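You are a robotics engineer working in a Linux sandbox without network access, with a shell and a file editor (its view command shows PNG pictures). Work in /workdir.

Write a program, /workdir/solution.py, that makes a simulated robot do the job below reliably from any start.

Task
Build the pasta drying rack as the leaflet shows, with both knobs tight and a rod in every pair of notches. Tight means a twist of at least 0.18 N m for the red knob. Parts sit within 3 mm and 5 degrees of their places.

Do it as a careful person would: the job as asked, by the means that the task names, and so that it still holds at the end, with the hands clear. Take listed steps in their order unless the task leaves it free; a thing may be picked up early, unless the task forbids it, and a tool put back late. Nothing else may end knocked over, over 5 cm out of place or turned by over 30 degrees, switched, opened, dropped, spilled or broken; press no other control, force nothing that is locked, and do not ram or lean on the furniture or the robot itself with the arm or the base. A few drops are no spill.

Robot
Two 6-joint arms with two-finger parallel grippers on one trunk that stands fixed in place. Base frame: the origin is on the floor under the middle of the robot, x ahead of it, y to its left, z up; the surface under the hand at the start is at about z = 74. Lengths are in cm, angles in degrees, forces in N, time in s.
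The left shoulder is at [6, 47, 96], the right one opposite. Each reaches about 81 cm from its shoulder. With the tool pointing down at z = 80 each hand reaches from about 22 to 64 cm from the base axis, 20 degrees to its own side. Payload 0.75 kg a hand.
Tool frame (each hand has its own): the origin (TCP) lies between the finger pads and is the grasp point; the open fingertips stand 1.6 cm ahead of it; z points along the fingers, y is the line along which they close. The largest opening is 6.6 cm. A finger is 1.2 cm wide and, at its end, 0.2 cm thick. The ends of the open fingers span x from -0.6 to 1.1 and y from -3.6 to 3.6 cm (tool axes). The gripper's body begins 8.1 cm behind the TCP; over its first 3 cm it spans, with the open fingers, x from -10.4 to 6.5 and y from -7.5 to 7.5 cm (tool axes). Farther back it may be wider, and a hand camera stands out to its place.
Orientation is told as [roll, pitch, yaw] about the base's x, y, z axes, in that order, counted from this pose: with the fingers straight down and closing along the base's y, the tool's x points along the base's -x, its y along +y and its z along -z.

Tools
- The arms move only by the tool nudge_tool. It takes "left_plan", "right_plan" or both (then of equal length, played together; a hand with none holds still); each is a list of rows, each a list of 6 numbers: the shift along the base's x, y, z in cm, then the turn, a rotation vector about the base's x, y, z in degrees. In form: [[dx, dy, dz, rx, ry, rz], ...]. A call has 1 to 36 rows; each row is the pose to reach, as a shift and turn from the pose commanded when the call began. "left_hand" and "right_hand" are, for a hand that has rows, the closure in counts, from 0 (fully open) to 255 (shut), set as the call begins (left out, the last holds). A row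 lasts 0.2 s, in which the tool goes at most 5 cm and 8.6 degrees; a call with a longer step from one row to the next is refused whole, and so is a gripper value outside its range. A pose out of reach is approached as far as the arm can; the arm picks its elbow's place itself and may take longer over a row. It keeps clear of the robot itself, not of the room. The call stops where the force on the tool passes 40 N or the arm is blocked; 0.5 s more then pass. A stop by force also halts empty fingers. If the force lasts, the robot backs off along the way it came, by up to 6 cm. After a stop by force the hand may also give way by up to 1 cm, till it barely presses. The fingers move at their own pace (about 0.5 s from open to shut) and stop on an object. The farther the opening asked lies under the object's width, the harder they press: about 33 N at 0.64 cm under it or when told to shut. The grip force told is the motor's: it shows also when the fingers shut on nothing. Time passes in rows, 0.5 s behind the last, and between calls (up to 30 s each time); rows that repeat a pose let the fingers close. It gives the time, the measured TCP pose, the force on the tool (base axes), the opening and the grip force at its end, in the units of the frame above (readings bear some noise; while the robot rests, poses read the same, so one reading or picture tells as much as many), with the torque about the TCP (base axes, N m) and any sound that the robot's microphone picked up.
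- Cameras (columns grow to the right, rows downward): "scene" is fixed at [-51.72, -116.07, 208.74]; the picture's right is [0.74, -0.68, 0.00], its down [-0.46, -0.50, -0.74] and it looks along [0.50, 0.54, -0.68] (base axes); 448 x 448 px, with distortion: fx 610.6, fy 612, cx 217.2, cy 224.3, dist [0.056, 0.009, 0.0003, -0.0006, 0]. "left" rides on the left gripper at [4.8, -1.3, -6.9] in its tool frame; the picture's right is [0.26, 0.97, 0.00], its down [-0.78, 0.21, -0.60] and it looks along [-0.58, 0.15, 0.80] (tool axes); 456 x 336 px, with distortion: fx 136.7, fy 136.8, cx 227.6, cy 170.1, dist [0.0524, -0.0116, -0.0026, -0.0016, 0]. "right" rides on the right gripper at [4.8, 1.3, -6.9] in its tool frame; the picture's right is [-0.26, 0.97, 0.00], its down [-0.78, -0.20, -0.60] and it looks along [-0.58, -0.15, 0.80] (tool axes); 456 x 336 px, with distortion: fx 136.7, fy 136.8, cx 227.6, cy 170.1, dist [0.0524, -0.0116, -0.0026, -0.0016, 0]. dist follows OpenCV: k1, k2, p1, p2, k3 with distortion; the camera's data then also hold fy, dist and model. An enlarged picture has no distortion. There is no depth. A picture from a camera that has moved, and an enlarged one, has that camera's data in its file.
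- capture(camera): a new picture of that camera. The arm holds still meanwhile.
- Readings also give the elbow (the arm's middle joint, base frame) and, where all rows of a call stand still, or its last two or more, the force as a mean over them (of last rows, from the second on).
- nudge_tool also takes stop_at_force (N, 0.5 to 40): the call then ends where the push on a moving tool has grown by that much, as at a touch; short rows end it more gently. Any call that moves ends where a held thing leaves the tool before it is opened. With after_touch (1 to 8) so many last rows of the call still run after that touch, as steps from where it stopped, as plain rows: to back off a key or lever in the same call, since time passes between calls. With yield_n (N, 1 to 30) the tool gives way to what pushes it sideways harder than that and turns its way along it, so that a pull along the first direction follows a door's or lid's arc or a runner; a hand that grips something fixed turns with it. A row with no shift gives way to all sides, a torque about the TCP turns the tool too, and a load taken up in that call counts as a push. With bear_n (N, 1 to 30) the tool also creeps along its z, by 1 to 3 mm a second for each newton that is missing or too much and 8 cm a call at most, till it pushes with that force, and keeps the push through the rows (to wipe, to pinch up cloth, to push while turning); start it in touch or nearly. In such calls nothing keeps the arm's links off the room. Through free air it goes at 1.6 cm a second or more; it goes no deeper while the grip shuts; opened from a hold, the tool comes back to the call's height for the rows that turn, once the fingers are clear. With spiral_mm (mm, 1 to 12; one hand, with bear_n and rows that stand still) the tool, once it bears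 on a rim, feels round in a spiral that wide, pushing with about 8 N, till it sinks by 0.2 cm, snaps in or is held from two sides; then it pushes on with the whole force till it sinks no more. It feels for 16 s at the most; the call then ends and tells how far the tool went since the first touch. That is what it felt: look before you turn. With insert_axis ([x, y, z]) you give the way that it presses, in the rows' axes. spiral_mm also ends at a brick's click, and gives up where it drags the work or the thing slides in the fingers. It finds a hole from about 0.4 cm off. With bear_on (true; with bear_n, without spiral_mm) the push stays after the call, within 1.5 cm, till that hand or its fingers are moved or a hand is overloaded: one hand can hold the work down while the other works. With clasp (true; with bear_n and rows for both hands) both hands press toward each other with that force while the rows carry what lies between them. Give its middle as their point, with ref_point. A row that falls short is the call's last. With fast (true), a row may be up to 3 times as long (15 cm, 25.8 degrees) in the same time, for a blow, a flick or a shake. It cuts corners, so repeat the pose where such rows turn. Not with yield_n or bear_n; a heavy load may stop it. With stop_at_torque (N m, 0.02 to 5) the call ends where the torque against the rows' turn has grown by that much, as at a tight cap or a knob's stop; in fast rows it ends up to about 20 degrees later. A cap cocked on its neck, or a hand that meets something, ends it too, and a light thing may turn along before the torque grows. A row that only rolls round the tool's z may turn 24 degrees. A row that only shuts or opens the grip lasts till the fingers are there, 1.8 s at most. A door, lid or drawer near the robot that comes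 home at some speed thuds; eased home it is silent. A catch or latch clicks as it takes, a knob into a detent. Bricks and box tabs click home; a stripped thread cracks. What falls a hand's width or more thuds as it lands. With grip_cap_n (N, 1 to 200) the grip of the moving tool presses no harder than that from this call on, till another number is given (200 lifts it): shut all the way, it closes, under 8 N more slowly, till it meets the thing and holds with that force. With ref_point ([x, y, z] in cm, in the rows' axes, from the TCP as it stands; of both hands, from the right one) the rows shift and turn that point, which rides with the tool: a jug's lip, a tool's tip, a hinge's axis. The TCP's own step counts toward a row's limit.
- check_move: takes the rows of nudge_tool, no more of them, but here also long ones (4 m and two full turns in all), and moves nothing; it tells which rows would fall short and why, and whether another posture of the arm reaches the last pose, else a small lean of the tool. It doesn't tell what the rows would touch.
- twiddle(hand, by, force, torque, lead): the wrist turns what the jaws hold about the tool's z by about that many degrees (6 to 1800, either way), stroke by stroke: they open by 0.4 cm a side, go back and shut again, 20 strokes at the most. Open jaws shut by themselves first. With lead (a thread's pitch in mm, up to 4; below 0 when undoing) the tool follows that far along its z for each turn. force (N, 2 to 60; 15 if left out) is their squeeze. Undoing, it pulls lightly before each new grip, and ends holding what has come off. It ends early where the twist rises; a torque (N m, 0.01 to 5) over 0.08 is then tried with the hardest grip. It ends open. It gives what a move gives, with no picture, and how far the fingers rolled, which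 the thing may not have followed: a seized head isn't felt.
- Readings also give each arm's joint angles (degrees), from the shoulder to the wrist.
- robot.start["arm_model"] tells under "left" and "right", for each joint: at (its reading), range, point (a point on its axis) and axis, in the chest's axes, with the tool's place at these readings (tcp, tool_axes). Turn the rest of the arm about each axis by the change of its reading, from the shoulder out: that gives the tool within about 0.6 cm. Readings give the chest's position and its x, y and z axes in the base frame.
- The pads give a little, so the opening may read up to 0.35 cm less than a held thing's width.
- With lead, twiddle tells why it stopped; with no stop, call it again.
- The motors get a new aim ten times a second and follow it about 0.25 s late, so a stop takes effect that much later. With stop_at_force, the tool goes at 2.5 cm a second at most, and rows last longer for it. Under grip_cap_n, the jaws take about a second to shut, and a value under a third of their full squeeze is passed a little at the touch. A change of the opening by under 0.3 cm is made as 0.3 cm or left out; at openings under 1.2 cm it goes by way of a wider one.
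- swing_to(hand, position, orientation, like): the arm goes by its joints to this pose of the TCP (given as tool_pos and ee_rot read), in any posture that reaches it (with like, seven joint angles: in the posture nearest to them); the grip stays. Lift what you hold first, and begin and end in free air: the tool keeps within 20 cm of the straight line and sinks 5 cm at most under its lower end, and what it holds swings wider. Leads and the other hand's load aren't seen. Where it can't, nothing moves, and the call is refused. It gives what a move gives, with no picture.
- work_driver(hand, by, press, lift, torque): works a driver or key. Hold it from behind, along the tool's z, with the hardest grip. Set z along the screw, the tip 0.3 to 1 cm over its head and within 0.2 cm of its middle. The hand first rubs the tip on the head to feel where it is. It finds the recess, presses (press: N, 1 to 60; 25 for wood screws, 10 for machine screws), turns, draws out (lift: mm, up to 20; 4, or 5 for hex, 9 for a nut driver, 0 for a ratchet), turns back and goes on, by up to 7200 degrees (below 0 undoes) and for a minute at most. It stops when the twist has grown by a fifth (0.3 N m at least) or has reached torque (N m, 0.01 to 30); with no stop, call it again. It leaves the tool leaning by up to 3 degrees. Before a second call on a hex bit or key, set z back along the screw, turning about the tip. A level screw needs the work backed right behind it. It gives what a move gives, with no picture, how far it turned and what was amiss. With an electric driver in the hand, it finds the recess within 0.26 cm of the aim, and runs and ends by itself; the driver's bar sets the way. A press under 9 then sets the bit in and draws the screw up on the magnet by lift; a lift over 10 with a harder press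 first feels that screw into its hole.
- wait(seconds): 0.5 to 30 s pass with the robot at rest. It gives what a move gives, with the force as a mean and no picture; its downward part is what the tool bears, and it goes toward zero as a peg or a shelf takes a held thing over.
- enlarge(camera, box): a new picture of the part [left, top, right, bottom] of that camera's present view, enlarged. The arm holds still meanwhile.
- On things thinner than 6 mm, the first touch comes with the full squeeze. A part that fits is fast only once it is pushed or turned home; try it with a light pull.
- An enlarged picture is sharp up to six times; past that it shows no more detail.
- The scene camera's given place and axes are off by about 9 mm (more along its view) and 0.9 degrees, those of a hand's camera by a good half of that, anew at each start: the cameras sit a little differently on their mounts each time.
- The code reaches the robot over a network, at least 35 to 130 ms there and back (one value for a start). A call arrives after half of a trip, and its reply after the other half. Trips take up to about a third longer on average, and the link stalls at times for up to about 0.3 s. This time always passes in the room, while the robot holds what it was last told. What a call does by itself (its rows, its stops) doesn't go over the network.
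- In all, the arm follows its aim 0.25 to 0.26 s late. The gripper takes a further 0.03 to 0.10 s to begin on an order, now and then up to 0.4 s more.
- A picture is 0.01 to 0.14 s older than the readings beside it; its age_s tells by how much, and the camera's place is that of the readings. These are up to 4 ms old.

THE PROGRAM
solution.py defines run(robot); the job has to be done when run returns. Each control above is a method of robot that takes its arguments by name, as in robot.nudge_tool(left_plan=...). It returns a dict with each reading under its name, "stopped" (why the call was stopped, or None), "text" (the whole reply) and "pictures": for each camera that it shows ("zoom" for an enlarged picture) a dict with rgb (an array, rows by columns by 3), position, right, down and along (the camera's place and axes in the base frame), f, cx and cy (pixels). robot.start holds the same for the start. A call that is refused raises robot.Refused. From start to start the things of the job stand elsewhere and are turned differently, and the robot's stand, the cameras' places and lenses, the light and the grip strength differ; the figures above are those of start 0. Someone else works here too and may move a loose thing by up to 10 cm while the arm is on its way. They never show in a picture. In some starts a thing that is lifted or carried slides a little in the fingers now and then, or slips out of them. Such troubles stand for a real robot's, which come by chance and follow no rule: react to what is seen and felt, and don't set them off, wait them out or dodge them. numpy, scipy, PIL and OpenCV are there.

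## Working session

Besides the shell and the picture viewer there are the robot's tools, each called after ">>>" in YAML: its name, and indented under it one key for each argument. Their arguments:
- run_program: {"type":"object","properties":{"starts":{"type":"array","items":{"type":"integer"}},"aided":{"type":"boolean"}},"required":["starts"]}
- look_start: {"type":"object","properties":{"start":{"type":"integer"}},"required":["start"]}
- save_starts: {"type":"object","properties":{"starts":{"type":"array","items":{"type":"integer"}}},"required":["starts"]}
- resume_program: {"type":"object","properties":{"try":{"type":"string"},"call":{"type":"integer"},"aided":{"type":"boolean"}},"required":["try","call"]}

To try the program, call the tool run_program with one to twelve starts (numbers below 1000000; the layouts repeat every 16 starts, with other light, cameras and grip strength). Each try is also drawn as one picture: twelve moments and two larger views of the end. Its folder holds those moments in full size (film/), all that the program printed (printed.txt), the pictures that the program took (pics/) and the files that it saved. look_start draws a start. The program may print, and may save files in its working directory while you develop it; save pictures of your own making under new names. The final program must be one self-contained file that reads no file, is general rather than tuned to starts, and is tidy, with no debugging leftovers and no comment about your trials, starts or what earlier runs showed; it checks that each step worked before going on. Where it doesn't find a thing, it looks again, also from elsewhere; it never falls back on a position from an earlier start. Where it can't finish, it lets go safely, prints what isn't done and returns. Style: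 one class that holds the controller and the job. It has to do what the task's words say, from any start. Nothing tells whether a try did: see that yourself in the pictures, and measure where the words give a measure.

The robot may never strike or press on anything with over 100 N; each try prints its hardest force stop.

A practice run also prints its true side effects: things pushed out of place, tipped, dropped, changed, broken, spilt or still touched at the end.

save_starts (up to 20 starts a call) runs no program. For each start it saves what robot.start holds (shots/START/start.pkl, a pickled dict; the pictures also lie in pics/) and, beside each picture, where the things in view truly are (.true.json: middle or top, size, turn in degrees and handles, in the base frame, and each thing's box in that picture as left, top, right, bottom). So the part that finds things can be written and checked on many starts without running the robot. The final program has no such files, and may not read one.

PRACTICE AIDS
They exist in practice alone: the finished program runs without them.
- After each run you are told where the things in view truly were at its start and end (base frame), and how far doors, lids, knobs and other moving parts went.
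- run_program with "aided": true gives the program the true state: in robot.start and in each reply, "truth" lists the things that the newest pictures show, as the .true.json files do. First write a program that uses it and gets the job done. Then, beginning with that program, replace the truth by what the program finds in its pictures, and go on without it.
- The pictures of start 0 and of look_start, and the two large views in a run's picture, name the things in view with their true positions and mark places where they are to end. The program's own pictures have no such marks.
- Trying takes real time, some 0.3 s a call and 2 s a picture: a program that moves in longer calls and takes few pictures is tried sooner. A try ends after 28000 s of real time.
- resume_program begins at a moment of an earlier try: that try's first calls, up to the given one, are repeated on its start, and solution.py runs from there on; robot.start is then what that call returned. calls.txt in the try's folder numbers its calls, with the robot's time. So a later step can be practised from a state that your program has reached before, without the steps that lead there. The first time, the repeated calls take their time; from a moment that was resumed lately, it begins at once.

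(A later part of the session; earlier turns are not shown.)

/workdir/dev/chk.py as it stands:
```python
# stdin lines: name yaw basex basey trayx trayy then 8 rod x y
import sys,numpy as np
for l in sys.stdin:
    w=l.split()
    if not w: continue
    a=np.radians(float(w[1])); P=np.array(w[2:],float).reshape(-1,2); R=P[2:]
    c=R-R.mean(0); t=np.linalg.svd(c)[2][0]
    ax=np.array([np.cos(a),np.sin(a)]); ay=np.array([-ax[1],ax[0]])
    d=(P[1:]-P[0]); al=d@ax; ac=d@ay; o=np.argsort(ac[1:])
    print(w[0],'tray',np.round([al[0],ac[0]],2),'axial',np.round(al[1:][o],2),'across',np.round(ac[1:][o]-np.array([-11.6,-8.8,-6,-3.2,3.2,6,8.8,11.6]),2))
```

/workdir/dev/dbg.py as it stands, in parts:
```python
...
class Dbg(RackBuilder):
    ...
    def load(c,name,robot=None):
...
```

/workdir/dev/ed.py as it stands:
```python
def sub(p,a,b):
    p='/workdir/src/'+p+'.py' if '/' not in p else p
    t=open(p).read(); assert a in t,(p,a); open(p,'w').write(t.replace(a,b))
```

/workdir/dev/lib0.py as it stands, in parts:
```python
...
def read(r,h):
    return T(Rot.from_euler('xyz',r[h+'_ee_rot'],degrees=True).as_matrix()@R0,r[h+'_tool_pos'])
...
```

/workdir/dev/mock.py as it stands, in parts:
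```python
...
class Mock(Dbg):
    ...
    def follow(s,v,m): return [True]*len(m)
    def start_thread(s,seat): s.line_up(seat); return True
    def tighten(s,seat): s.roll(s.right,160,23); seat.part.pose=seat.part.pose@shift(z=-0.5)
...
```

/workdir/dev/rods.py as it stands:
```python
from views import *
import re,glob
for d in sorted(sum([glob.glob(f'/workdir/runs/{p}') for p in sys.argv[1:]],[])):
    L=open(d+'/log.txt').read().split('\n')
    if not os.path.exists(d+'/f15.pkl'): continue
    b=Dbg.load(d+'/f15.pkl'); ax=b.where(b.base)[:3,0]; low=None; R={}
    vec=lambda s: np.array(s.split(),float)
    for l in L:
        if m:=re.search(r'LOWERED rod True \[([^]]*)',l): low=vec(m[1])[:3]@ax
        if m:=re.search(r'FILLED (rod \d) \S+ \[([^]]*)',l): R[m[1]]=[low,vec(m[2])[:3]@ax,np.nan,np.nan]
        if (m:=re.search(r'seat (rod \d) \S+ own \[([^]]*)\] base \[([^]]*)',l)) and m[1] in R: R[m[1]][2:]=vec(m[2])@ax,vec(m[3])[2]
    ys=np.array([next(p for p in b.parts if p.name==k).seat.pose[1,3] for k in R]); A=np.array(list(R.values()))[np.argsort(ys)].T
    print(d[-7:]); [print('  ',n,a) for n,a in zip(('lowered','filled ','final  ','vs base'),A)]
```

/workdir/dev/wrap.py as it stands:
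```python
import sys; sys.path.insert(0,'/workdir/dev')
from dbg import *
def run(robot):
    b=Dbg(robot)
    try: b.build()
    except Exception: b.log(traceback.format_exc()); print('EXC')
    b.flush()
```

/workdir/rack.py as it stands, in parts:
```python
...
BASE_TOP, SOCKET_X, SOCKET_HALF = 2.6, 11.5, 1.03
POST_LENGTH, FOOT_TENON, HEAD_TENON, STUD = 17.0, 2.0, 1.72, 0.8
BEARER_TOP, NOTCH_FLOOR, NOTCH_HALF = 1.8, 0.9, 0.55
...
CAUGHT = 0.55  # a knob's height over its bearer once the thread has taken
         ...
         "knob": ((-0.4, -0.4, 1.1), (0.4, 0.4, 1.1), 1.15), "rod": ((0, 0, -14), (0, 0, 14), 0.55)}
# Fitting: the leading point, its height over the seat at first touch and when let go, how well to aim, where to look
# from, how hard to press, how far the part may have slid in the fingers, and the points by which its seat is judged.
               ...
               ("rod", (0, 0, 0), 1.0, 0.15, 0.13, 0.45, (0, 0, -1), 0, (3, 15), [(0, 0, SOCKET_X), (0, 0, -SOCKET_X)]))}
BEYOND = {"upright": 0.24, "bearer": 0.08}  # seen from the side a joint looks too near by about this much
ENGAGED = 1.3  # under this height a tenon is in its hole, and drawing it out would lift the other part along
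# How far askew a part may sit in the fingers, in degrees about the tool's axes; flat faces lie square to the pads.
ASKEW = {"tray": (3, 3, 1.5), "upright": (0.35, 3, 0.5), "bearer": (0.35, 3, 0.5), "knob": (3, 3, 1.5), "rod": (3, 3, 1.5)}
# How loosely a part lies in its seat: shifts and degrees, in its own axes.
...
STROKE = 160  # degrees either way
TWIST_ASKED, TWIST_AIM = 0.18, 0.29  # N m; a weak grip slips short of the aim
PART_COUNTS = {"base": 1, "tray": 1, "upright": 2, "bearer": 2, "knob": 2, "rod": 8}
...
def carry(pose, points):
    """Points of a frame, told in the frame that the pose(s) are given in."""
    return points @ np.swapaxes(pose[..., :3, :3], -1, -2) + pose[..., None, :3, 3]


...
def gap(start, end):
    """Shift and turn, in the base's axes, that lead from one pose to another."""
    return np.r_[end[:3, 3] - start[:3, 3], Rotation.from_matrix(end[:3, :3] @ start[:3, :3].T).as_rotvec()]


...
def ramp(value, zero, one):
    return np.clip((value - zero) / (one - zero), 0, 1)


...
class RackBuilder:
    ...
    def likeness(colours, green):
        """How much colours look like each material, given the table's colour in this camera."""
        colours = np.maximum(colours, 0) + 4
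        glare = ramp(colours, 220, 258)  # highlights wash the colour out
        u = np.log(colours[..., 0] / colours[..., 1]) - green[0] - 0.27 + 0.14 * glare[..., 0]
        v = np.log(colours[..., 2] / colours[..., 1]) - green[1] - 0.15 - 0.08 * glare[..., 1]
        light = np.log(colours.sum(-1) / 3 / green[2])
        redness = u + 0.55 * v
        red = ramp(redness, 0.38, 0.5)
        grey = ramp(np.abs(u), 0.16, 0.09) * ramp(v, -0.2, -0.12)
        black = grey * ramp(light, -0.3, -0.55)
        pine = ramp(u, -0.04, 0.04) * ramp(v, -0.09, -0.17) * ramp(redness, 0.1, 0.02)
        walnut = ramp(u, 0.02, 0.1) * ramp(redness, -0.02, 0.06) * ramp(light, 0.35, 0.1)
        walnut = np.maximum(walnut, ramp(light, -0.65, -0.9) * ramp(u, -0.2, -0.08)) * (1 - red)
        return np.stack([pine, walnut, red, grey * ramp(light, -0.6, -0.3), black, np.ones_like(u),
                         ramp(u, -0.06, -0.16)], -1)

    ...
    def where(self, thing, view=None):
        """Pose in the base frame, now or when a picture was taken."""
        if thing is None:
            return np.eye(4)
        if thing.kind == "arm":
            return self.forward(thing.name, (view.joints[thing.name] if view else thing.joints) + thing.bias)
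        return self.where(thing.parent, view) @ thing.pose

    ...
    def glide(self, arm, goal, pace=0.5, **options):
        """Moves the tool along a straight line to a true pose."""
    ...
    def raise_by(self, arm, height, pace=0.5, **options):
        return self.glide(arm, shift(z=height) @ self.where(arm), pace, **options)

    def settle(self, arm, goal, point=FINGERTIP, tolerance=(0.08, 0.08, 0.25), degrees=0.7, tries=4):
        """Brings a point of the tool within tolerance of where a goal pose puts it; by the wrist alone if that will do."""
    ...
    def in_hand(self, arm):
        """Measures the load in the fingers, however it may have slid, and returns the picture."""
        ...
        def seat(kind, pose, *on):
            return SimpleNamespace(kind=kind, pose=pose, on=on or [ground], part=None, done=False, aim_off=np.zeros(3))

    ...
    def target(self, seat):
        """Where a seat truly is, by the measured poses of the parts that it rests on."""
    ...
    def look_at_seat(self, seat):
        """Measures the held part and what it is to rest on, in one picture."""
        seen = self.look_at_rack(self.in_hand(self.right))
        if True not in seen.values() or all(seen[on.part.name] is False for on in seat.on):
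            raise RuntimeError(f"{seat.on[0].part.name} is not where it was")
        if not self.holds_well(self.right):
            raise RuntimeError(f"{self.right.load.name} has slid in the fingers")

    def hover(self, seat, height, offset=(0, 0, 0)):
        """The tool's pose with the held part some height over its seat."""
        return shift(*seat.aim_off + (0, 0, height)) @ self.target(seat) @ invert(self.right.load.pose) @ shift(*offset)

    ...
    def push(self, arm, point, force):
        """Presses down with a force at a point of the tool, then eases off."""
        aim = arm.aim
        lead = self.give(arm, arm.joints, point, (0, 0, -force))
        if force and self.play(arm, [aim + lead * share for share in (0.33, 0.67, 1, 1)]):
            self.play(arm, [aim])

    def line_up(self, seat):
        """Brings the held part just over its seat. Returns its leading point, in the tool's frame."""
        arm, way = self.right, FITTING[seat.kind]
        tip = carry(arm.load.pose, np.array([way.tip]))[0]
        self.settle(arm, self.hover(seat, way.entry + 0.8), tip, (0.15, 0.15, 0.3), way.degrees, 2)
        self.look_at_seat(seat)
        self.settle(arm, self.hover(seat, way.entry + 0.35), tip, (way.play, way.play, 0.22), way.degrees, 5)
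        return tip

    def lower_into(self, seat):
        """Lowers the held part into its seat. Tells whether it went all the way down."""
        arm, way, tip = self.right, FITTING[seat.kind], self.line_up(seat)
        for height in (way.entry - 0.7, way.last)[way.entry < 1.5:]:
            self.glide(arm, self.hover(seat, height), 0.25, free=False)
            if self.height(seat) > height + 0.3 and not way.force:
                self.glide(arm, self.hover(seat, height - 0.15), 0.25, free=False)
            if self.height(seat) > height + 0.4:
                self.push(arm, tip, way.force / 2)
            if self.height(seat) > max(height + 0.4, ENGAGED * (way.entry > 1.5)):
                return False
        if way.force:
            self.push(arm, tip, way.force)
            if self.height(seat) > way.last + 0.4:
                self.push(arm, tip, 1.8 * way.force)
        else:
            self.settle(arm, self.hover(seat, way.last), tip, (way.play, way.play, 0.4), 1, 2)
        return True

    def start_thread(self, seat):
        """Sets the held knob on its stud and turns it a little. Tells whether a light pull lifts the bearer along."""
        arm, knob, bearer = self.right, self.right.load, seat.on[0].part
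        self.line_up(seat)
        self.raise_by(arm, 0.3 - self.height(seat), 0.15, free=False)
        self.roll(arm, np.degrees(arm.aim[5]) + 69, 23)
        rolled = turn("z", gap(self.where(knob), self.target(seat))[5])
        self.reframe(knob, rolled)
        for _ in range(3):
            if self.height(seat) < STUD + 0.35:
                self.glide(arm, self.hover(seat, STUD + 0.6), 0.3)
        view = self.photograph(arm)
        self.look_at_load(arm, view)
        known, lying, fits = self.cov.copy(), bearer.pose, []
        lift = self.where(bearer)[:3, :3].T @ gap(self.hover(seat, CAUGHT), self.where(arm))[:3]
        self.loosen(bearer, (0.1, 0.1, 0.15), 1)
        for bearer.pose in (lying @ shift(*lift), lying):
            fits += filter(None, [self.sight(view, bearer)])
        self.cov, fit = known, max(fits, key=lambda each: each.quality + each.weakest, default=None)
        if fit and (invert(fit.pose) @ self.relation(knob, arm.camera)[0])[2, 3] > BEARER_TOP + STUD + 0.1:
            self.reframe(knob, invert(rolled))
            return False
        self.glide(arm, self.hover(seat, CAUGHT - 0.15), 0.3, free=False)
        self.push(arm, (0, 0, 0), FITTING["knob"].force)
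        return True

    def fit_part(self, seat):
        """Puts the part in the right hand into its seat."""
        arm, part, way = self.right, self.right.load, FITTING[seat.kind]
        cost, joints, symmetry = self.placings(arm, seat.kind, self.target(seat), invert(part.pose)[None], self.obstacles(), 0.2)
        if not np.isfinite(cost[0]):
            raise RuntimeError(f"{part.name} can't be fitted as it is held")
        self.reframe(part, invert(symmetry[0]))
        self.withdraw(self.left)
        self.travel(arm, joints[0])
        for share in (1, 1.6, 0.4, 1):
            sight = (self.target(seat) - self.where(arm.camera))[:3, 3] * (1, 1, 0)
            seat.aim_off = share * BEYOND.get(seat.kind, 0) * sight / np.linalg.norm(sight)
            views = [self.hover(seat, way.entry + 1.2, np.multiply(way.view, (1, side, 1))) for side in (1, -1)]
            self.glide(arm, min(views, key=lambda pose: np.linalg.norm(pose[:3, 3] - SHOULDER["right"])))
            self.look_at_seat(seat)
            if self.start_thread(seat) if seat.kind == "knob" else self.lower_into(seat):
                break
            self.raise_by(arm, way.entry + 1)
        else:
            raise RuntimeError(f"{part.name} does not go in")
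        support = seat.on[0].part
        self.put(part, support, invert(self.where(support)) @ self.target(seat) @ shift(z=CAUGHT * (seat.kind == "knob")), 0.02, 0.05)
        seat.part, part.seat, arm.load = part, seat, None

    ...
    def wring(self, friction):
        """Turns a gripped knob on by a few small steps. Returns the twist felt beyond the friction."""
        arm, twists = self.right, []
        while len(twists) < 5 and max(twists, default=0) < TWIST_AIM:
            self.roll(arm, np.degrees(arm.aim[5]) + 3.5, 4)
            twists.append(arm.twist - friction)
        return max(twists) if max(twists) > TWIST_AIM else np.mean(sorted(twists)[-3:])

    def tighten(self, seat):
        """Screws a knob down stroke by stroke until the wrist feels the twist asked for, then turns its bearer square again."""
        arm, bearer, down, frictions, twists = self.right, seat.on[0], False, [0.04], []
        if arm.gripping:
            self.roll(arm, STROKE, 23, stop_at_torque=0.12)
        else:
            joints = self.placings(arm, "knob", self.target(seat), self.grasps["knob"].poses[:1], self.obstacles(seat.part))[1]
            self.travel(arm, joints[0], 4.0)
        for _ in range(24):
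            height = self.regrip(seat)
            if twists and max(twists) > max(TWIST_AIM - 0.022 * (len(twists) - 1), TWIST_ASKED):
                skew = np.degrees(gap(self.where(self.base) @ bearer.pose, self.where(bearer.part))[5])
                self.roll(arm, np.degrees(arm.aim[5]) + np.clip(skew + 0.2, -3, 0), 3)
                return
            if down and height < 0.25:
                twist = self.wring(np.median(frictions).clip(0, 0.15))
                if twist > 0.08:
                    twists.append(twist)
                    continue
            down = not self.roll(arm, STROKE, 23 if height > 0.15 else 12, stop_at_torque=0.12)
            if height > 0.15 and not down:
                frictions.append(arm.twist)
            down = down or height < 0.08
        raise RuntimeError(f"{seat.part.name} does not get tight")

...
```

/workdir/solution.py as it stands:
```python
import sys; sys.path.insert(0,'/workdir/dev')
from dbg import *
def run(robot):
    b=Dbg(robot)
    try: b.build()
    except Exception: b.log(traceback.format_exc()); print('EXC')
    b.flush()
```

View /tmp/m.png

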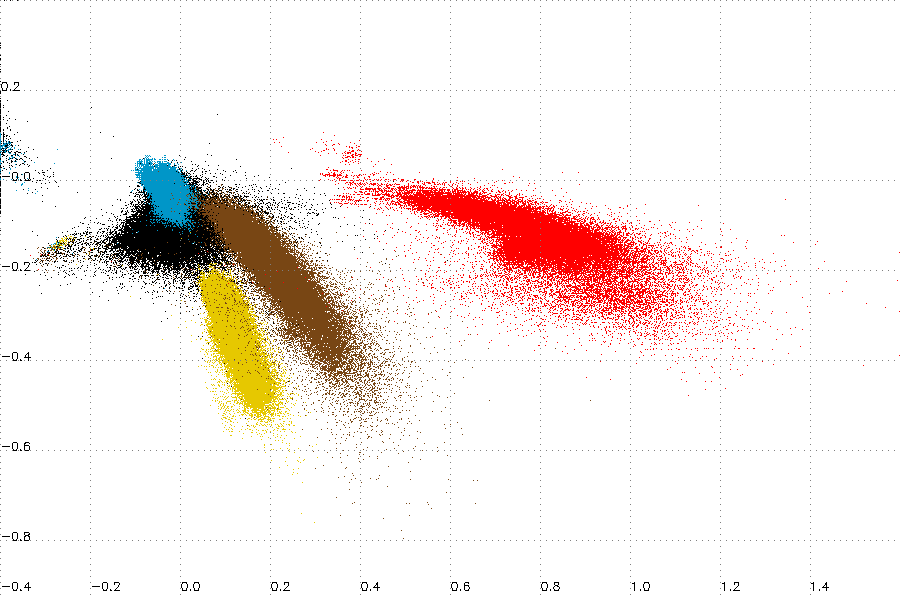

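```bash
cd /workdir/dev; cp ../rack.py /tmp/rack_old.py; python3 - <<'E'
from ed import sub
sub('c_vision','red = ramp(redness, 0.38, 0.5)','red = ramp(u + v, 0.17, 0.3)')
sub('a_head','''BEYOND = {"upright": 0.24, "bearer": 0.08}  # seen from the side a joint looks too near by about this much
''','''BEYOND = (0.17, 0.0, 0.38, 0.17)  # seen from the side a socket looks too near, so each try aims this much farther
''')
sub('a_head','"rod": (3, 3, 1.5)}','"rod": (3, 3, 0.35)}')
sub('a_head','TWIST_ASKED, TWIST_AIM = 0.18, 0.29  # N m; a weak grip slips short of the aim','TWIST_ENOUGH, TWIST_AIM = 0.2, 0.29  # N m; a weak grip slips short of the aim')
sub('k_job','''        for share in (1, 1.6, 0.4, 1):
''','''        for beyond in BEYOND if seat.kind == "upright" else np.zeros(4):
''')
sub('k_job','share * BEYOND.get(seat.kind, 0) * sight','beyond * sight')
sub('k_job','''        return max(twists) if max(twists) > TWIST_AIM else np.mean(sorted(twists)[-3:])''','''        return max(twists)''')
sub('k_job','Returns the twist felt beyond the friction.','Returns the highest twist felt beyond the friction.')
sub('k_job','max(TWIST_AIM - 0.022 * (len(twists) - 1), TWIST_ASKED)','max(TWIST_AIM - 0.02 * (len(twists) - 1), TWIST_ENOUGH)')
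sub('k_job','np.clip(skew + 0.2, -3, 0), 3)','np.clip(skew, -4, 0), 4)')
t=open('/workdir/src/k_job.py').read()
a=t.index('    def line_up('); b=t.index('    def start_thread(')
t=t[:a]+'''    def line_up(self, seat):
        """Brings the held part to where it almost touches its seat. Returns its leading point, in the tool's frame."""
        arm, way = self.right, FITTING[seat.kind]
        tip = carry(arm.load.pose, np.array([way.tip]))[0]
        self.settle(arm, self.hover(seat, way.clear + 0.8), tip, (0.15, 0.15, 0.3), way.degrees, 2)
        self.look_at_seat(seat)
        self.settle(arm, self.hover(seat, way.entry + 0.35), tip, (way.play, way.play, 0.22), way.degrees, 5)
        return tip

    def engaged(self, seat):
        """Whether a tenon that sticks is in its hole, so that drawing it out would lift the other part along."""
        self.in_hand(self.right)
        miss = gap(self.target(seat), self.where(self.right.load))
        return miss[2] < FITTING[seat.kind].entry - 0.6 and np.linalg.norm(miss[3:5]) < np.radians(4)

    def lower_into(self, seat):
        """Lowers the held part into its seat. Tells whether it went in."""
        arm, way, tip = self.right, FITTING[seat.kind], self.line_up(seat)
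        tenon = way.entry > 1.5
        for height in [way.entry - 0.7] * tenon + [way.last]:
            self.glide(arm, self.hover(seat, height), 0.25, free=False)
            if self.height(seat) > height + 0.3 and not way.force:
                self.glide(arm, self.hover(seat, height - 0.15), 0.25, free=False)
            hindered = self.height(seat) > height + 0.4
            if hindered:
                self.push(arm, tip, way.force / 2)
            if hindered and not (self.engaged(seat) if tenon and height < 0 else self.height(seat) < height + 0.4):
                return False
        if way.force:
            self.push(arm, tip, way.force)
            if self.height(seat) > way.last + 0.4:
                self.push(arm, tip, 1.8 * way.force)
        else:
            self.settle(arm, self.hover(seat, way.last), tip, (0.09, 0.09, 0.4), 1, 3)
        return True

'''+t[b:]
t=t.replace('self.hover(seat, way.entry + 1.2,','self.hover(seat, way.clear + 1.2,').replace('self.raise_by(arm, way.entry + 1)','self.raise_by(arm, way.clear + 1.2 - self.height(seat))')
open('/workdir/src/k_job.py','w').write(t)
t=open('/workdir/src/a_head.py').read()
a=t.index('# Fitting: the leading point'); b=t.index('BEYOND =')
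t=t[:a]+'''# Fitting: the leading point; its height over the seat where it is just clear, where the close fit begins and where it is
# let go; how well to aim; where to look from; how hard to press; how far the part may have slid in the fingers; and the
# points by which its seat is judged.
FITTING = {kind: SimpleNamespace(**dict(zip("tip clear entry last play degrees view force slide marks".split(), values)))
           for kind, *values in (
    ("tray", (0, 0, 0), 0.6, 0.6, -0.1, 0.12, 0.8, (0, 0, -2), 2, (2.5, 15), [(7, 4, 0), (-7, 4, 0), (0, -4, 0)]),
    ("upright", (0, 0, -FOOT_TENON), FOOT_TENON, FOOT_TENON, -0.1, 0.08, 0.7, (0, 0, -3), 10, (2.5, 12), [(0, 0, 0), (0, 0, 5)]),
    ("bearer", (0, 0, 0), BEARER_TOP + STUD, HEAD_TENON, -0.1, 0.08, 0.7, (0, 4, 0), 10, (1, 12), [(5, 0, 0), (-5, 0, 0)]),
    ("knob", (0, 0, 0), STUD, STUD, CAUGHT, 0.06, 1.0, (-2.5, 0, 0), 4, (0.4, 5), [(0, 0, 0), (0, 0, 2)]),
    ("rod", (0, 0, 0), 1.0, 1.0, 0.15, 0.13, 0.45, (0, 0, -1), 0, (3, 15), [(0, 0, SOCKET_X), (0, 0, -SOCKET_X)]))}
'''+t[b:]
t=t.replace("ENGAGED = 1.3  # under this height a tenon is in its hole, and drawing it out would lift the other part along\n","")
open('/workdir/src/a_head.py','w').write(t)
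E
python3 build.py; grep -n "way.entry\|\.entry" ../rack.py | cut -c1-150; python3 reg.py '036*' 2>/dev/null | tail -12; cat t7.py | head -30
```

```text
1680:        self.settle(arm, self.hover(seat, way.entry + 0.35), tip, (way.play, way.play, 0.22), way.degrees, 5)
1687:        return miss[2] < FITTING[seat.kind].entry - 0.6 and np.linalg.norm(miss[3:5]) < np.radians(4)
1692:        tenon = way.entry > 1.5
1693:        for height in [way.entry - 0.7] * tenon + [way.last]:
start33 base 0.77>0.77 bearer 0.78>0.78 knob 0.71>0.76 rod 0.83>0.83 tray 0.62>0.62 upright 0.85>0.85
start35 base 0.81>0.81 bearer 0.78>0.78 knob 0.80>0.84 rod 0.85>0.85 tray 0.82>0.82 upright 0.86>0.86
start36 base 0.84>0.84 bearer 0.69>0.69 knob 0.76>0.79 rod 0.83>0.83 tray 0.75>0.75 upright 0.83>0.83
start37 base 0.81>0.81 bearer 0.83>0.83 knob 0.75>0.77 rod 0.84>0.84 tray 0.76>0.76 upright 0.83>0.83
start38 base 0.81>0.81 bearer 0.80>0.80 knob 0.71>0.75 rod 0.80>0.80 tray 0.74>0.74 upright 0.83>0.83
start39 base 0.82>0.82 bearer 0.75>0.75 knob 0.75>0.79 rod 0.82>0.82 tray 0.75>0.75 upright 0.79>0.79
base [[0.68, 0.71, 0.83], [0.68, 0.71, 0.83]]
bearer [[0.48, 0.63, 0.81], [0.48, 0.63, 0.81]]
knob [[0.62, 0.67, 0.75], [0.68, 0.72, 0.78]]
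rod [[0.73, 0.78, 0.84], [0.73, 0.78, 0.84]]
tray [[0.53, 0.57, 0.77], [0.53, 0.57, 0.77]]
upright [[0.69, 0.74, 0.85], [0.69, 0.74, 0.85]]
# replay survey of a run with fresh state
from views import *
def replay(d,n=10):
    V=load_views(d); os.chdir('/workdir/runs/'+d)
    b=Dbg.load('stock.pkl'); b.logf=open('/tmp/replay.txt','w'); b.table=None; b.to_leaflet=np.full(MAP_X.shape,99.); b.to_rest=b.to_leaflet.copy(); b.dump=lambda *a:0; b.flush=lambda:0
    restore(b,V[1]); views=[]
    for a in b.arms:
        t=b.tints(cv2.imread(f'pics/000_{a.name}.png')[20:170,100:356,::-1]); a.green=a.usual_green=np.median(t[t[:,0]<np.percentile(t[:,0],40)],0)
    for i in range(1,n+1):
        id,arm,image,green,focal,centre,joints,cov,states=V[i]; arm=getattr(b,arm)
        for t,s in zip(b.things,states):
            if t.kind=='arm': t.opening=s[4]; t.shape=b.finger_shape(s[4]); t.joints=joints[t.name]
        t=b.tints(image); t=t[np.abs(t-arm.usual_green)[:,:2].max(1)<0.1]; arm.green=np.median(t,0)
        v=SimpleNamespace(arm=arm,image=image.astype(np.float32),green=arm.green,focal=focal,centre=centre,joints=joints,size=np.array(image.shape[1::-1]),id=id,canvas=np.clip(255*(image/255)**0.8,0,255).astype(np.uint8))
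        views.append(v); b.measure(v,arm)
    b.take_stock(views); return b,views
if __name__=='__main__':
    b,views=replay(sys.argv[1]); print([a.usual_green for a in b.arms]); print(open('/tmp/replay.txt').read().replace('  ',' '))
```

```bash
cd /workdir/dev; sed -i 's/    def start_thread(s,seat): s.line_up/    def engaged(s,seat): return True\n    def start_thread(s,seat): s.line_up/' mock.py; python3 mock.py 027_start17 036_start38; cp wrap.py ../solution.py
```

```text
027_start17 ok cpu 14s sim 527s calls 498 pics 163 grasps 28 lays 4 slides 1
036_start38 ok cpu 13s sim 492s calls 502 pics 165 grasps 28 lays 4 slides 1
```

```bash
cd /workdir; ls runs | tail -8; cat solution.py; python3 -c "import rack; print('import ok')"; ls /tmp/bash_jobs.* | tail -2; ps aux --sort=-%cpu | head -4 | cut -c1-150
```

```text
035_start32
035_start34
036_start33
036_start35
036_start36
036_start37
036_start38
036_start39
import sys; sys.path.insert(0,'/workdir/dev')
from dbg import *
def run(robot):
    b=Dbg(robot)
    try: b.build()
    except Exception: b.log(traceback.format_exc()); print('EXC')
    b.flush()
import ok
3c897f08e7a4
USER       PID %CPU %MEM    VSZ   RSS TTY      STAT START   TIME COMMAND
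root      5484  0.4  0.0      0     0 ?        I    14:59   1:24 [kdamond.0]
root         1  0.3  0.3  66420 14108 ?        S<Ll 08:47   2:25 /process_api --firecracker-init --addr 0.0.0.0:2024 --max-ws-buffer-size 32768 --bloc
```

```bash
cd /workdir; ls; cat solution.py; wc -l rack.py; ls runs | tail -5
```

```text
__pycache__
dev
pics
rack.py
runs
shots
solution.py
src
start0
tab.py
import sys; sys.path.insert(0,'/workdir/dev')
from dbg import *
def run(robot):
    b=Dbg(robot)
    try: b.build()
    except Exception: b.log(traceback.format_exc()); print('EXC')
    b.flush()
1922 rack.py
036_start35
036_start36
036_start37
036_start38
036_start39
```

```bash
cd /workdir; cat src/k_job.py
```

```text
    # ------------------------------------------------------------------ fitting the parts

    def target(self, seat):
        """Where a seat truly is, by the measured poses of the parts that it rests on."""
        poses = [self.where(on.part) @ invert(on.pose) @ seat.pose for on in seat.on]
        if len(poses) == 1:
            return poses[0]
        a, b = (poses[0] @ shift(z=SOCKET_X))[:3, 3], (poses[1] @ shift(z=-SOCKET_X))[:3, 3]
        pose = advance(poses[0], np.r_[(a + b) / 2 - poses[0][:3, 3], np.cross(poses[0][:3, 2], (a - b) / np.linalg.norm(a - b))])
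        return pose @ shift(z=(invert(pose) @ self.where(self.base) @ seat.pose)[2, 3] / 2)

    def misfit(self, seat):
        """How far a seat's part is from its place."""
        marks = np.array(FITTING[seat.kind].marks)
        return np.linalg.norm(carry(self.where(seat.part), marks) - carry(self.target(seat), marks), axis=1).max()

    def look_at_rack(self, view):
        """Measures the rack's frame in a picture. Tells for each of its parts whether it showed."""
        moves = [(self.base, (0.04, 0.04, 0.003), (0.03, 0.03, 0.15), None)]
        for seat in self.seats[:5]:
            if seat.part:
                moves.append((seat.part, 0.005, (0.1, 0.1, 0.3) if seat.kind == "upright" else 0.05, self.where(seat.part)))
        return {move[0].name: seen for move, seen in zip(moves, self.follow(view, moves))}

    def look_at_part(self, view, part):
        """Measures a part in its seat. Tells whether it showed there."""
        return self.track(view, part, *SEATED[part.kind], self.where(part))

    def look_at_seat(self, seat):
        """Measures the held part and what it is to rest on, in one picture."""
        seen = self.look_at_rack(self.in_hand(self.right))
        if True not in seen.values() or all(seen[on.part.name] is False for on in seat.on):
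            raise RuntimeError(f"{seat.on[0].part.name} is not where it was")
        if not self.holds_well(self.right):
            raise RuntimeError(f"{self.right.load.name} has slid in the fingers")

    def hover(self, seat, height, offset=(0, 0, 0)):
        """The tool's pose with the held part some height over its seat."""
        return shift(*seat.aim_off + (0, 0, height)) @ self.target(seat) @ invert(self.right.load.pose) @ shift(*offset)

    def height(self, seat):
        """How high the held part is over its seat."""
        return gap(self.hover(seat, 0), self.where(self.right))[2]

    def push(self, arm, point, force):
        """Presses down with a force at a point of the tool, then eases off."""
        aim = arm.aim
        lead = self.give(arm, arm.joints, point, (0, 0, -force))
        if force and self.play(arm, [aim + lead * share for share in (0.33, 0.67, 1, 1)]):
            self.play(arm, [aim])

    def line_up(self, seat):
        """Brings the held part to where it almost touches its seat. Returns its leading point, in the tool's frame."""
        arm, way = self.right, FITTING[seat.kind]
        tip = carry(arm.load.pose, np.array([way.tip]))[0]
        self.settle(arm, self.hover(seat, way.clear + 0.8), tip, (0.15, 0.15, 0.3), way.degrees, 2)
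        self.look_at_seat(seat)
        self.settle(arm, self.hover(seat, way.entry + 0.35), tip, (way.play, way.play, 0.22), way.degrees, 5)
        return tip

    def engaged(self, seat):
        """Whether a tenon that sticks is in its hole, so that drawing it out would lift the other part along."""
        self.in_hand(self.right)
        miss = gap(self.target(seat), self.where(self.right.load))
        return miss[2] < FITTING[seat.kind].entry - 0.6 and np.linalg.norm(miss[3:5]) < np.radians(4)

    def lower_into(self, seat):
        """Lowers the held part into its seat. Tells whether it went in."""
        arm, way, tip = self.right, FITTING[seat.kind], self.line_up(seat)
        tenon = way.entry > 1.5
        for height in [way.entry - 0.7] * tenon + [way.last]:
            self.glide(arm, self.hover(seat, height), 0.25, free=False)
            if self.height(seat) > height + 0.3 and not way.force:
                self.glide(arm, self.hover(seat, height - 0.15), 0.25, free=False)
            hindered = self.height(seat) > height + 0.4
            if hindered:
                self.push(arm, tip, way.force / 2)
            if hindered and not (self.engaged(seat) if tenon and height < 0 else self.height(seat) < height + 0.4):
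                return False
        if way.force:
            self.push(arm, tip, way.force)
            if self.height(seat) > way.last + 0.4:
                self.push(arm, tip, 1.8 * way.force)
        else:
            self.settle(arm, self.hover(seat, way.last), tip, (0.09, 0.09, 0.4), 1, 3)
        return True

    def start_thread(self, seat):
        """Sets the held knob on its stud and turns it a little. Tells whether a light pull lifts the bearer along."""
        arm, knob, bearer = self.right, self.right.load, seat.on[0].part
        self.line_up(seat)
        self.raise_by(arm, 0.3 - self.height(seat), 0.15, free=False)
        self.roll(arm, np.degrees(arm.aim[5]) + 69, 23)
        rolled = turn("z", gap(self.where(knob), self.target(seat))[5])
        self.reframe(knob, rolled)
        for _ in range(3):
            if self.height(seat) < STUD + 0.35:
                self.glide(arm, self.hover(seat, STUD + 0.6), 0.3)
        view = self.photograph(arm)
        self.look_at_load(arm, view)
        known, lying, fits = self.cov.copy(), bearer.pose, []
        lift = self.where(bearer)[:3, :3].T @ gap(self.hover(seat, CAUGHT), self.where(arm))[:3]
        self.loosen(bearer, (0.1, 0.1, 0.15), 1)
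        for bearer.pose in (lying @ shift(*lift), lying):
            fits += filter(None, [self.sight(view, bearer)])
        self.cov, fit = known, max(fits, key=lambda each: each.quality + each.weakest, default=None)
        if fit and (invert(fit.pose) @ self.relation(knob, arm.camera)[0])[2, 3] > BEARER_TOP + STUD + 0.1:
            self.reframe(knob, invert(rolled))
            return False
        self.glide(arm, self.hover(seat, CAUGHT - 0.15), 0.3, free=False)
        self.push(arm, (0, 0, 0), FITTING["knob"].force)
        return True

    def fit_part(self, seat):
        """Puts the part in the right hand into its seat."""
        arm, part, way = self.right, self.right.load, FITTING[seat.kind]
        cost, joints, symmetry = self.placings(arm, seat.kind, self.target(seat), invert(part.pose)[None], self.obstacles(), 0.2)
        if not np.isfinite(cost[0]):
            raise RuntimeError(f"{part.name} can't be fitted as it is held")
        self.reframe(part, invert(symmetry[0]))
        self.withdraw(self.left)
        self.travel(arm, joints[0])
        for beyond in BEYOND if seat.kind == "upright" else np.zeros(4):
            sight = (self.target(seat) - self.where(arm.camera))[:3, 3] * (1, 1, 0)
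            seat.aim_off = beyond * sight / np.linalg.norm(sight)
            views = [self.hover(seat, way.clear + 1.2, np.multiply(way.view, (1, side, 1))) for side in (1, -1)]
            self.glide(arm, min(views, key=lambda pose: np.linalg.norm(pose[:3, 3] - SHOULDER["right"])))
            self.look_at_seat(seat)
            if self.start_thread(seat) if seat.kind == "knob" else self.lower_into(seat):
                break
            self.raise_by(arm, way.clear + 1.2 - self.height(seat))
        else:
            raise RuntimeError(f"{part.name} does not go in")
        support = seat.on[0].part
        self.put(part, support, invert(self.where(support)) @ self.target(seat) @ shift(z=CAUGHT * (seat.kind == "knob")), 0.02, 0.05)
        seat.part, part.seat, arm.load = part, seat, None

    def regrip(self, seat):
        """Winds the open hand back round a knob and grips it again. Returns how high the knob stands over its bearer."""
        arm, knob = self.right, seat.part
        self.set_fingers(arm, 4.0)
        self.roll(arm, -STROKE, 23)
        view = self.photograph(arm)
        self.look_at_rack(view)
        if not self.look_at_part(view, knob) or np.linalg.norm(gap(self.target(seat), self.where(knob))[:2]) > 0.35:
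            raise RuntimeError(f"{knob.name} is not on its stud")
        self.reframe(knob, turn("z", gap(self.where(knob), self.where(arm) @ TOOL_DOWN)[5]))
        self.settle(arm, self.where(knob) @ shift(z=1.95) @ TOOL_DOWN, (0, 0, 1), (0.1, 0.1, 0.25), 1.2, 3)
        self.set_fingers(arm, 0)
        return gap(self.target(seat), self.where(knob))[2]

    def wring(self, friction):
        """Turns a gripped knob on by a few small steps. Returns the highest twist felt beyond the friction."""
        arm, twists = self.right, []
        while len(twists) < 5 and max(twists, default=0) < TWIST_AIM:
            self.roll(arm, np.degrees(arm.aim[5]) + 3.5, 4)
            twists.append(arm.twist - friction)
        return max(twists)

    def tighten(self, seat):
        """Screws a knob down stroke by stroke until the wrist feels the twist asked for, then turns its bearer square again."""
        arm, bearer, down, frictions, twists = self.right, seat.on[0], False, [0.04], []
        if arm.gripping:
            self.roll(arm, STROKE, 23, stop_at_torque=0.12)
        else:
            joints = self.placings(arm, "knob", self.target(seat), self.grasps["knob"].poses[:1], self.obstacles(seat.part))[1]
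            self.travel(arm, joints[0], 4.0)
        for _ in range(24):
            height = self.regrip(seat)
            if twists and max(twists) > max(TWIST_AIM - 0.02 * (len(twists) - 1), TWIST_ENOUGH):
                skew = np.degrees(gap(self.where(self.base) @ bearer.pose, self.where(bearer.part))[5])
                self.roll(arm, np.degrees(arm.aim[5]) + np.clip(skew, -4, 0), 4)
                return
            if down and height < 0.25:
                twist = self.wring(np.median(frictions).clip(0, 0.15))
                if twist > 0.08:
                    twists.append(twist)
                    continue
            down = not self.roll(arm, STROKE, 23 if height > 0.15 else 12, stop_at_torque=0.12)
            if height > 0.15 and not down:
                frictions.append(arm.twist)
            down = down or height < 0.08
        raise RuntimeError(f"{seat.part.name} does not get tight")

    def fill(self, seat):
        """Fetches the handiest part of a seat's kind, fits it, lets go and sees that it sits."""
        def effort(part):
            self.level(part)
            if part.parent in self.arms or self.middle(part)[2] > TABLE_Z + 3:
                return -1 - (part.parent in self.arms)
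            return min(self.pickings(arm, part.kind, self.where(part), self.obstacles(part)).min() for arm in self.arms)

        if not seat.part:
            loose = [part for part in self.parts if part.kind == seat.kind and not part.seat and not part.lost]
            if not loose:
                raise RuntimeError(f"no loose {seat.kind} is in sight")
            part = min(loose, key=effort)
            self.fetch(part, self.wanted(seat, self.target(seat), self.obstacles(part)), self.where(self.base))
            self.fit_part(seat)
        if seat.kind == "knob":
            self.tighten(seat)
        seat.done = True
        if self.right.gripping:
            self.release(self.right)
            view = self.photograph(self.right)
            self.loosen(seat.part, *SEATED[seat.kind], self.where(seat.part))
            self.look_at_rack(view)
            if self.look_at_part(view, seat.part) is False or self.misfit(seat) > MISFIT:
                raise RuntimeError(f"{seat.part.name} seems not to sit")

    def inspect(self):
        """Looks the rack over from above, and empties the seats whose parts are gone or don't sit."""
        filled = [seat for seat in self.seats if seat.part]
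        top = self.where(self.base) @ shift(z=BASE_TOP + (POST_LENGTH + 2) * (len(filled) > 1))
        looks = []
        for x, yaw in ((SOCKET_X - 2, 60), (2 - SOCKET_X, -60)):
            view = self.look_over((top @ shift(x))[:3, 3], 10, yaw)
            looks.append(self.look_at_rack(view))
            looks[-1].update({seat.part.name: self.look_at_part(view, seat.part) for seat in filled if seat.kind in ("knob", "rod")})
        if not any(True in look.values() for look in looks):
            raise RuntimeError("the rack is not where it was")
        for seat in filled[::-1]:
            part, seen = seat.part, [look[seat.part.name] for look in looks]
            gone = False in seen and True not in seen
            fast = seat.kind == "knob" and seat.done or any(on is seat for other in self.seats if other.part for on in other.on)
            if not fast and (gone or self.misfit(seat) > MISFIT + STUD * (seat.kind == "knob")):
                self.attach(part, None)
                seat.part, seat.done, part.seat, part.lost, part.fallen = None, False, None, gone, gone

    # ------------------------------------------------------------------ the job

    def recover(self):
        """After a setback: frees the hands, and looks anew for the base, the loose parts and those in their seats."""
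        for arm in self.arms:
            if arm.gripping and not arm.load:
                self.release(arm)
        for arm in self.arms:
            self.withdraw(arm)
        views = self.survey(offset=(0, 0, 4, -3)[self.stalls % 4])
        if self.table is not None:
            self.find_base(views)
        if any(seat.part for seat in self.seats):
            self.inspect()
        self.take_stock(views)
        for part in self.parts:
            if part.fallen and not part.lost and part.parent is None and part.kind in TUMBLED:
                self.identify(part, part.spot, [self.look_over(self.middle(part), 7)])
        for arm in self.arms:
            if arm.load and self.stalls > 1:
                self.lay_aside(arm, self.where(self.base))

    def assemble(self):
        """Does what is left of the leaflet's steps, and checks the whole."""
        if not self.seats[1].part or self.stalls > 1 and self.site_cost(self.where(self.base)) == np.inf:
            self.prepare_site()
        for seat in self.seats:
            if not seat.done:
                self.fill(seat)
        self.inspect()
        if not all(seat.done for seat in self.seats):
            raise RuntimeError("a part has left its seat")

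    def attempt(self, *steps):
        """Runs steps until one meets a setback. Tells whether all went through."""
        try:
            for step in steps:
                step()
            return True
        except (RuntimeError, ValueError, self.robot.Refused) as setback:
            print(f"Setback: {setback}")
            return False

    def clear_hands(self):
        for arm in self.arms:
            if arm.load:
                self.attempt(lambda: self.lay_aside(arm, self.where(self.base)))
            if arm.gripping and not arm.load:
                self.release(arm)
        for arm in self.arms:
            self.attempt(lambda: self.withdraw(arm))

    def carry_on(self, steps):
        """Runs steps, and after each setback recovers and assembles on, for as long as the rack keeps growing."""
        furthest = 0
        while self.stalls < 8 and not self.attempt(*steps):
            done, steps = sum(seat.done for seat in self.seats), [self.recover, self.assemble]
            self.stalls, furthest = 1 + self.stalls * (done <= furthest), max(done, furthest)
        self.clear_hands()

    def build(self):
        for arm in self.arms:
            self.anchor(arm)
        self.attempt(lambda: self.take_stock(self.survey()))
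        self.carry_on([self.recover] * any(part.lost for part in self.parts) + [self.assemble])
        missing = [seat.kind for seat in self.seats if not seat.done]
        print(f"Not done: {', '.join(missing)}" if missing else "The rack is built.")


def run(robot):
    RackBuilder(robot).build()
```

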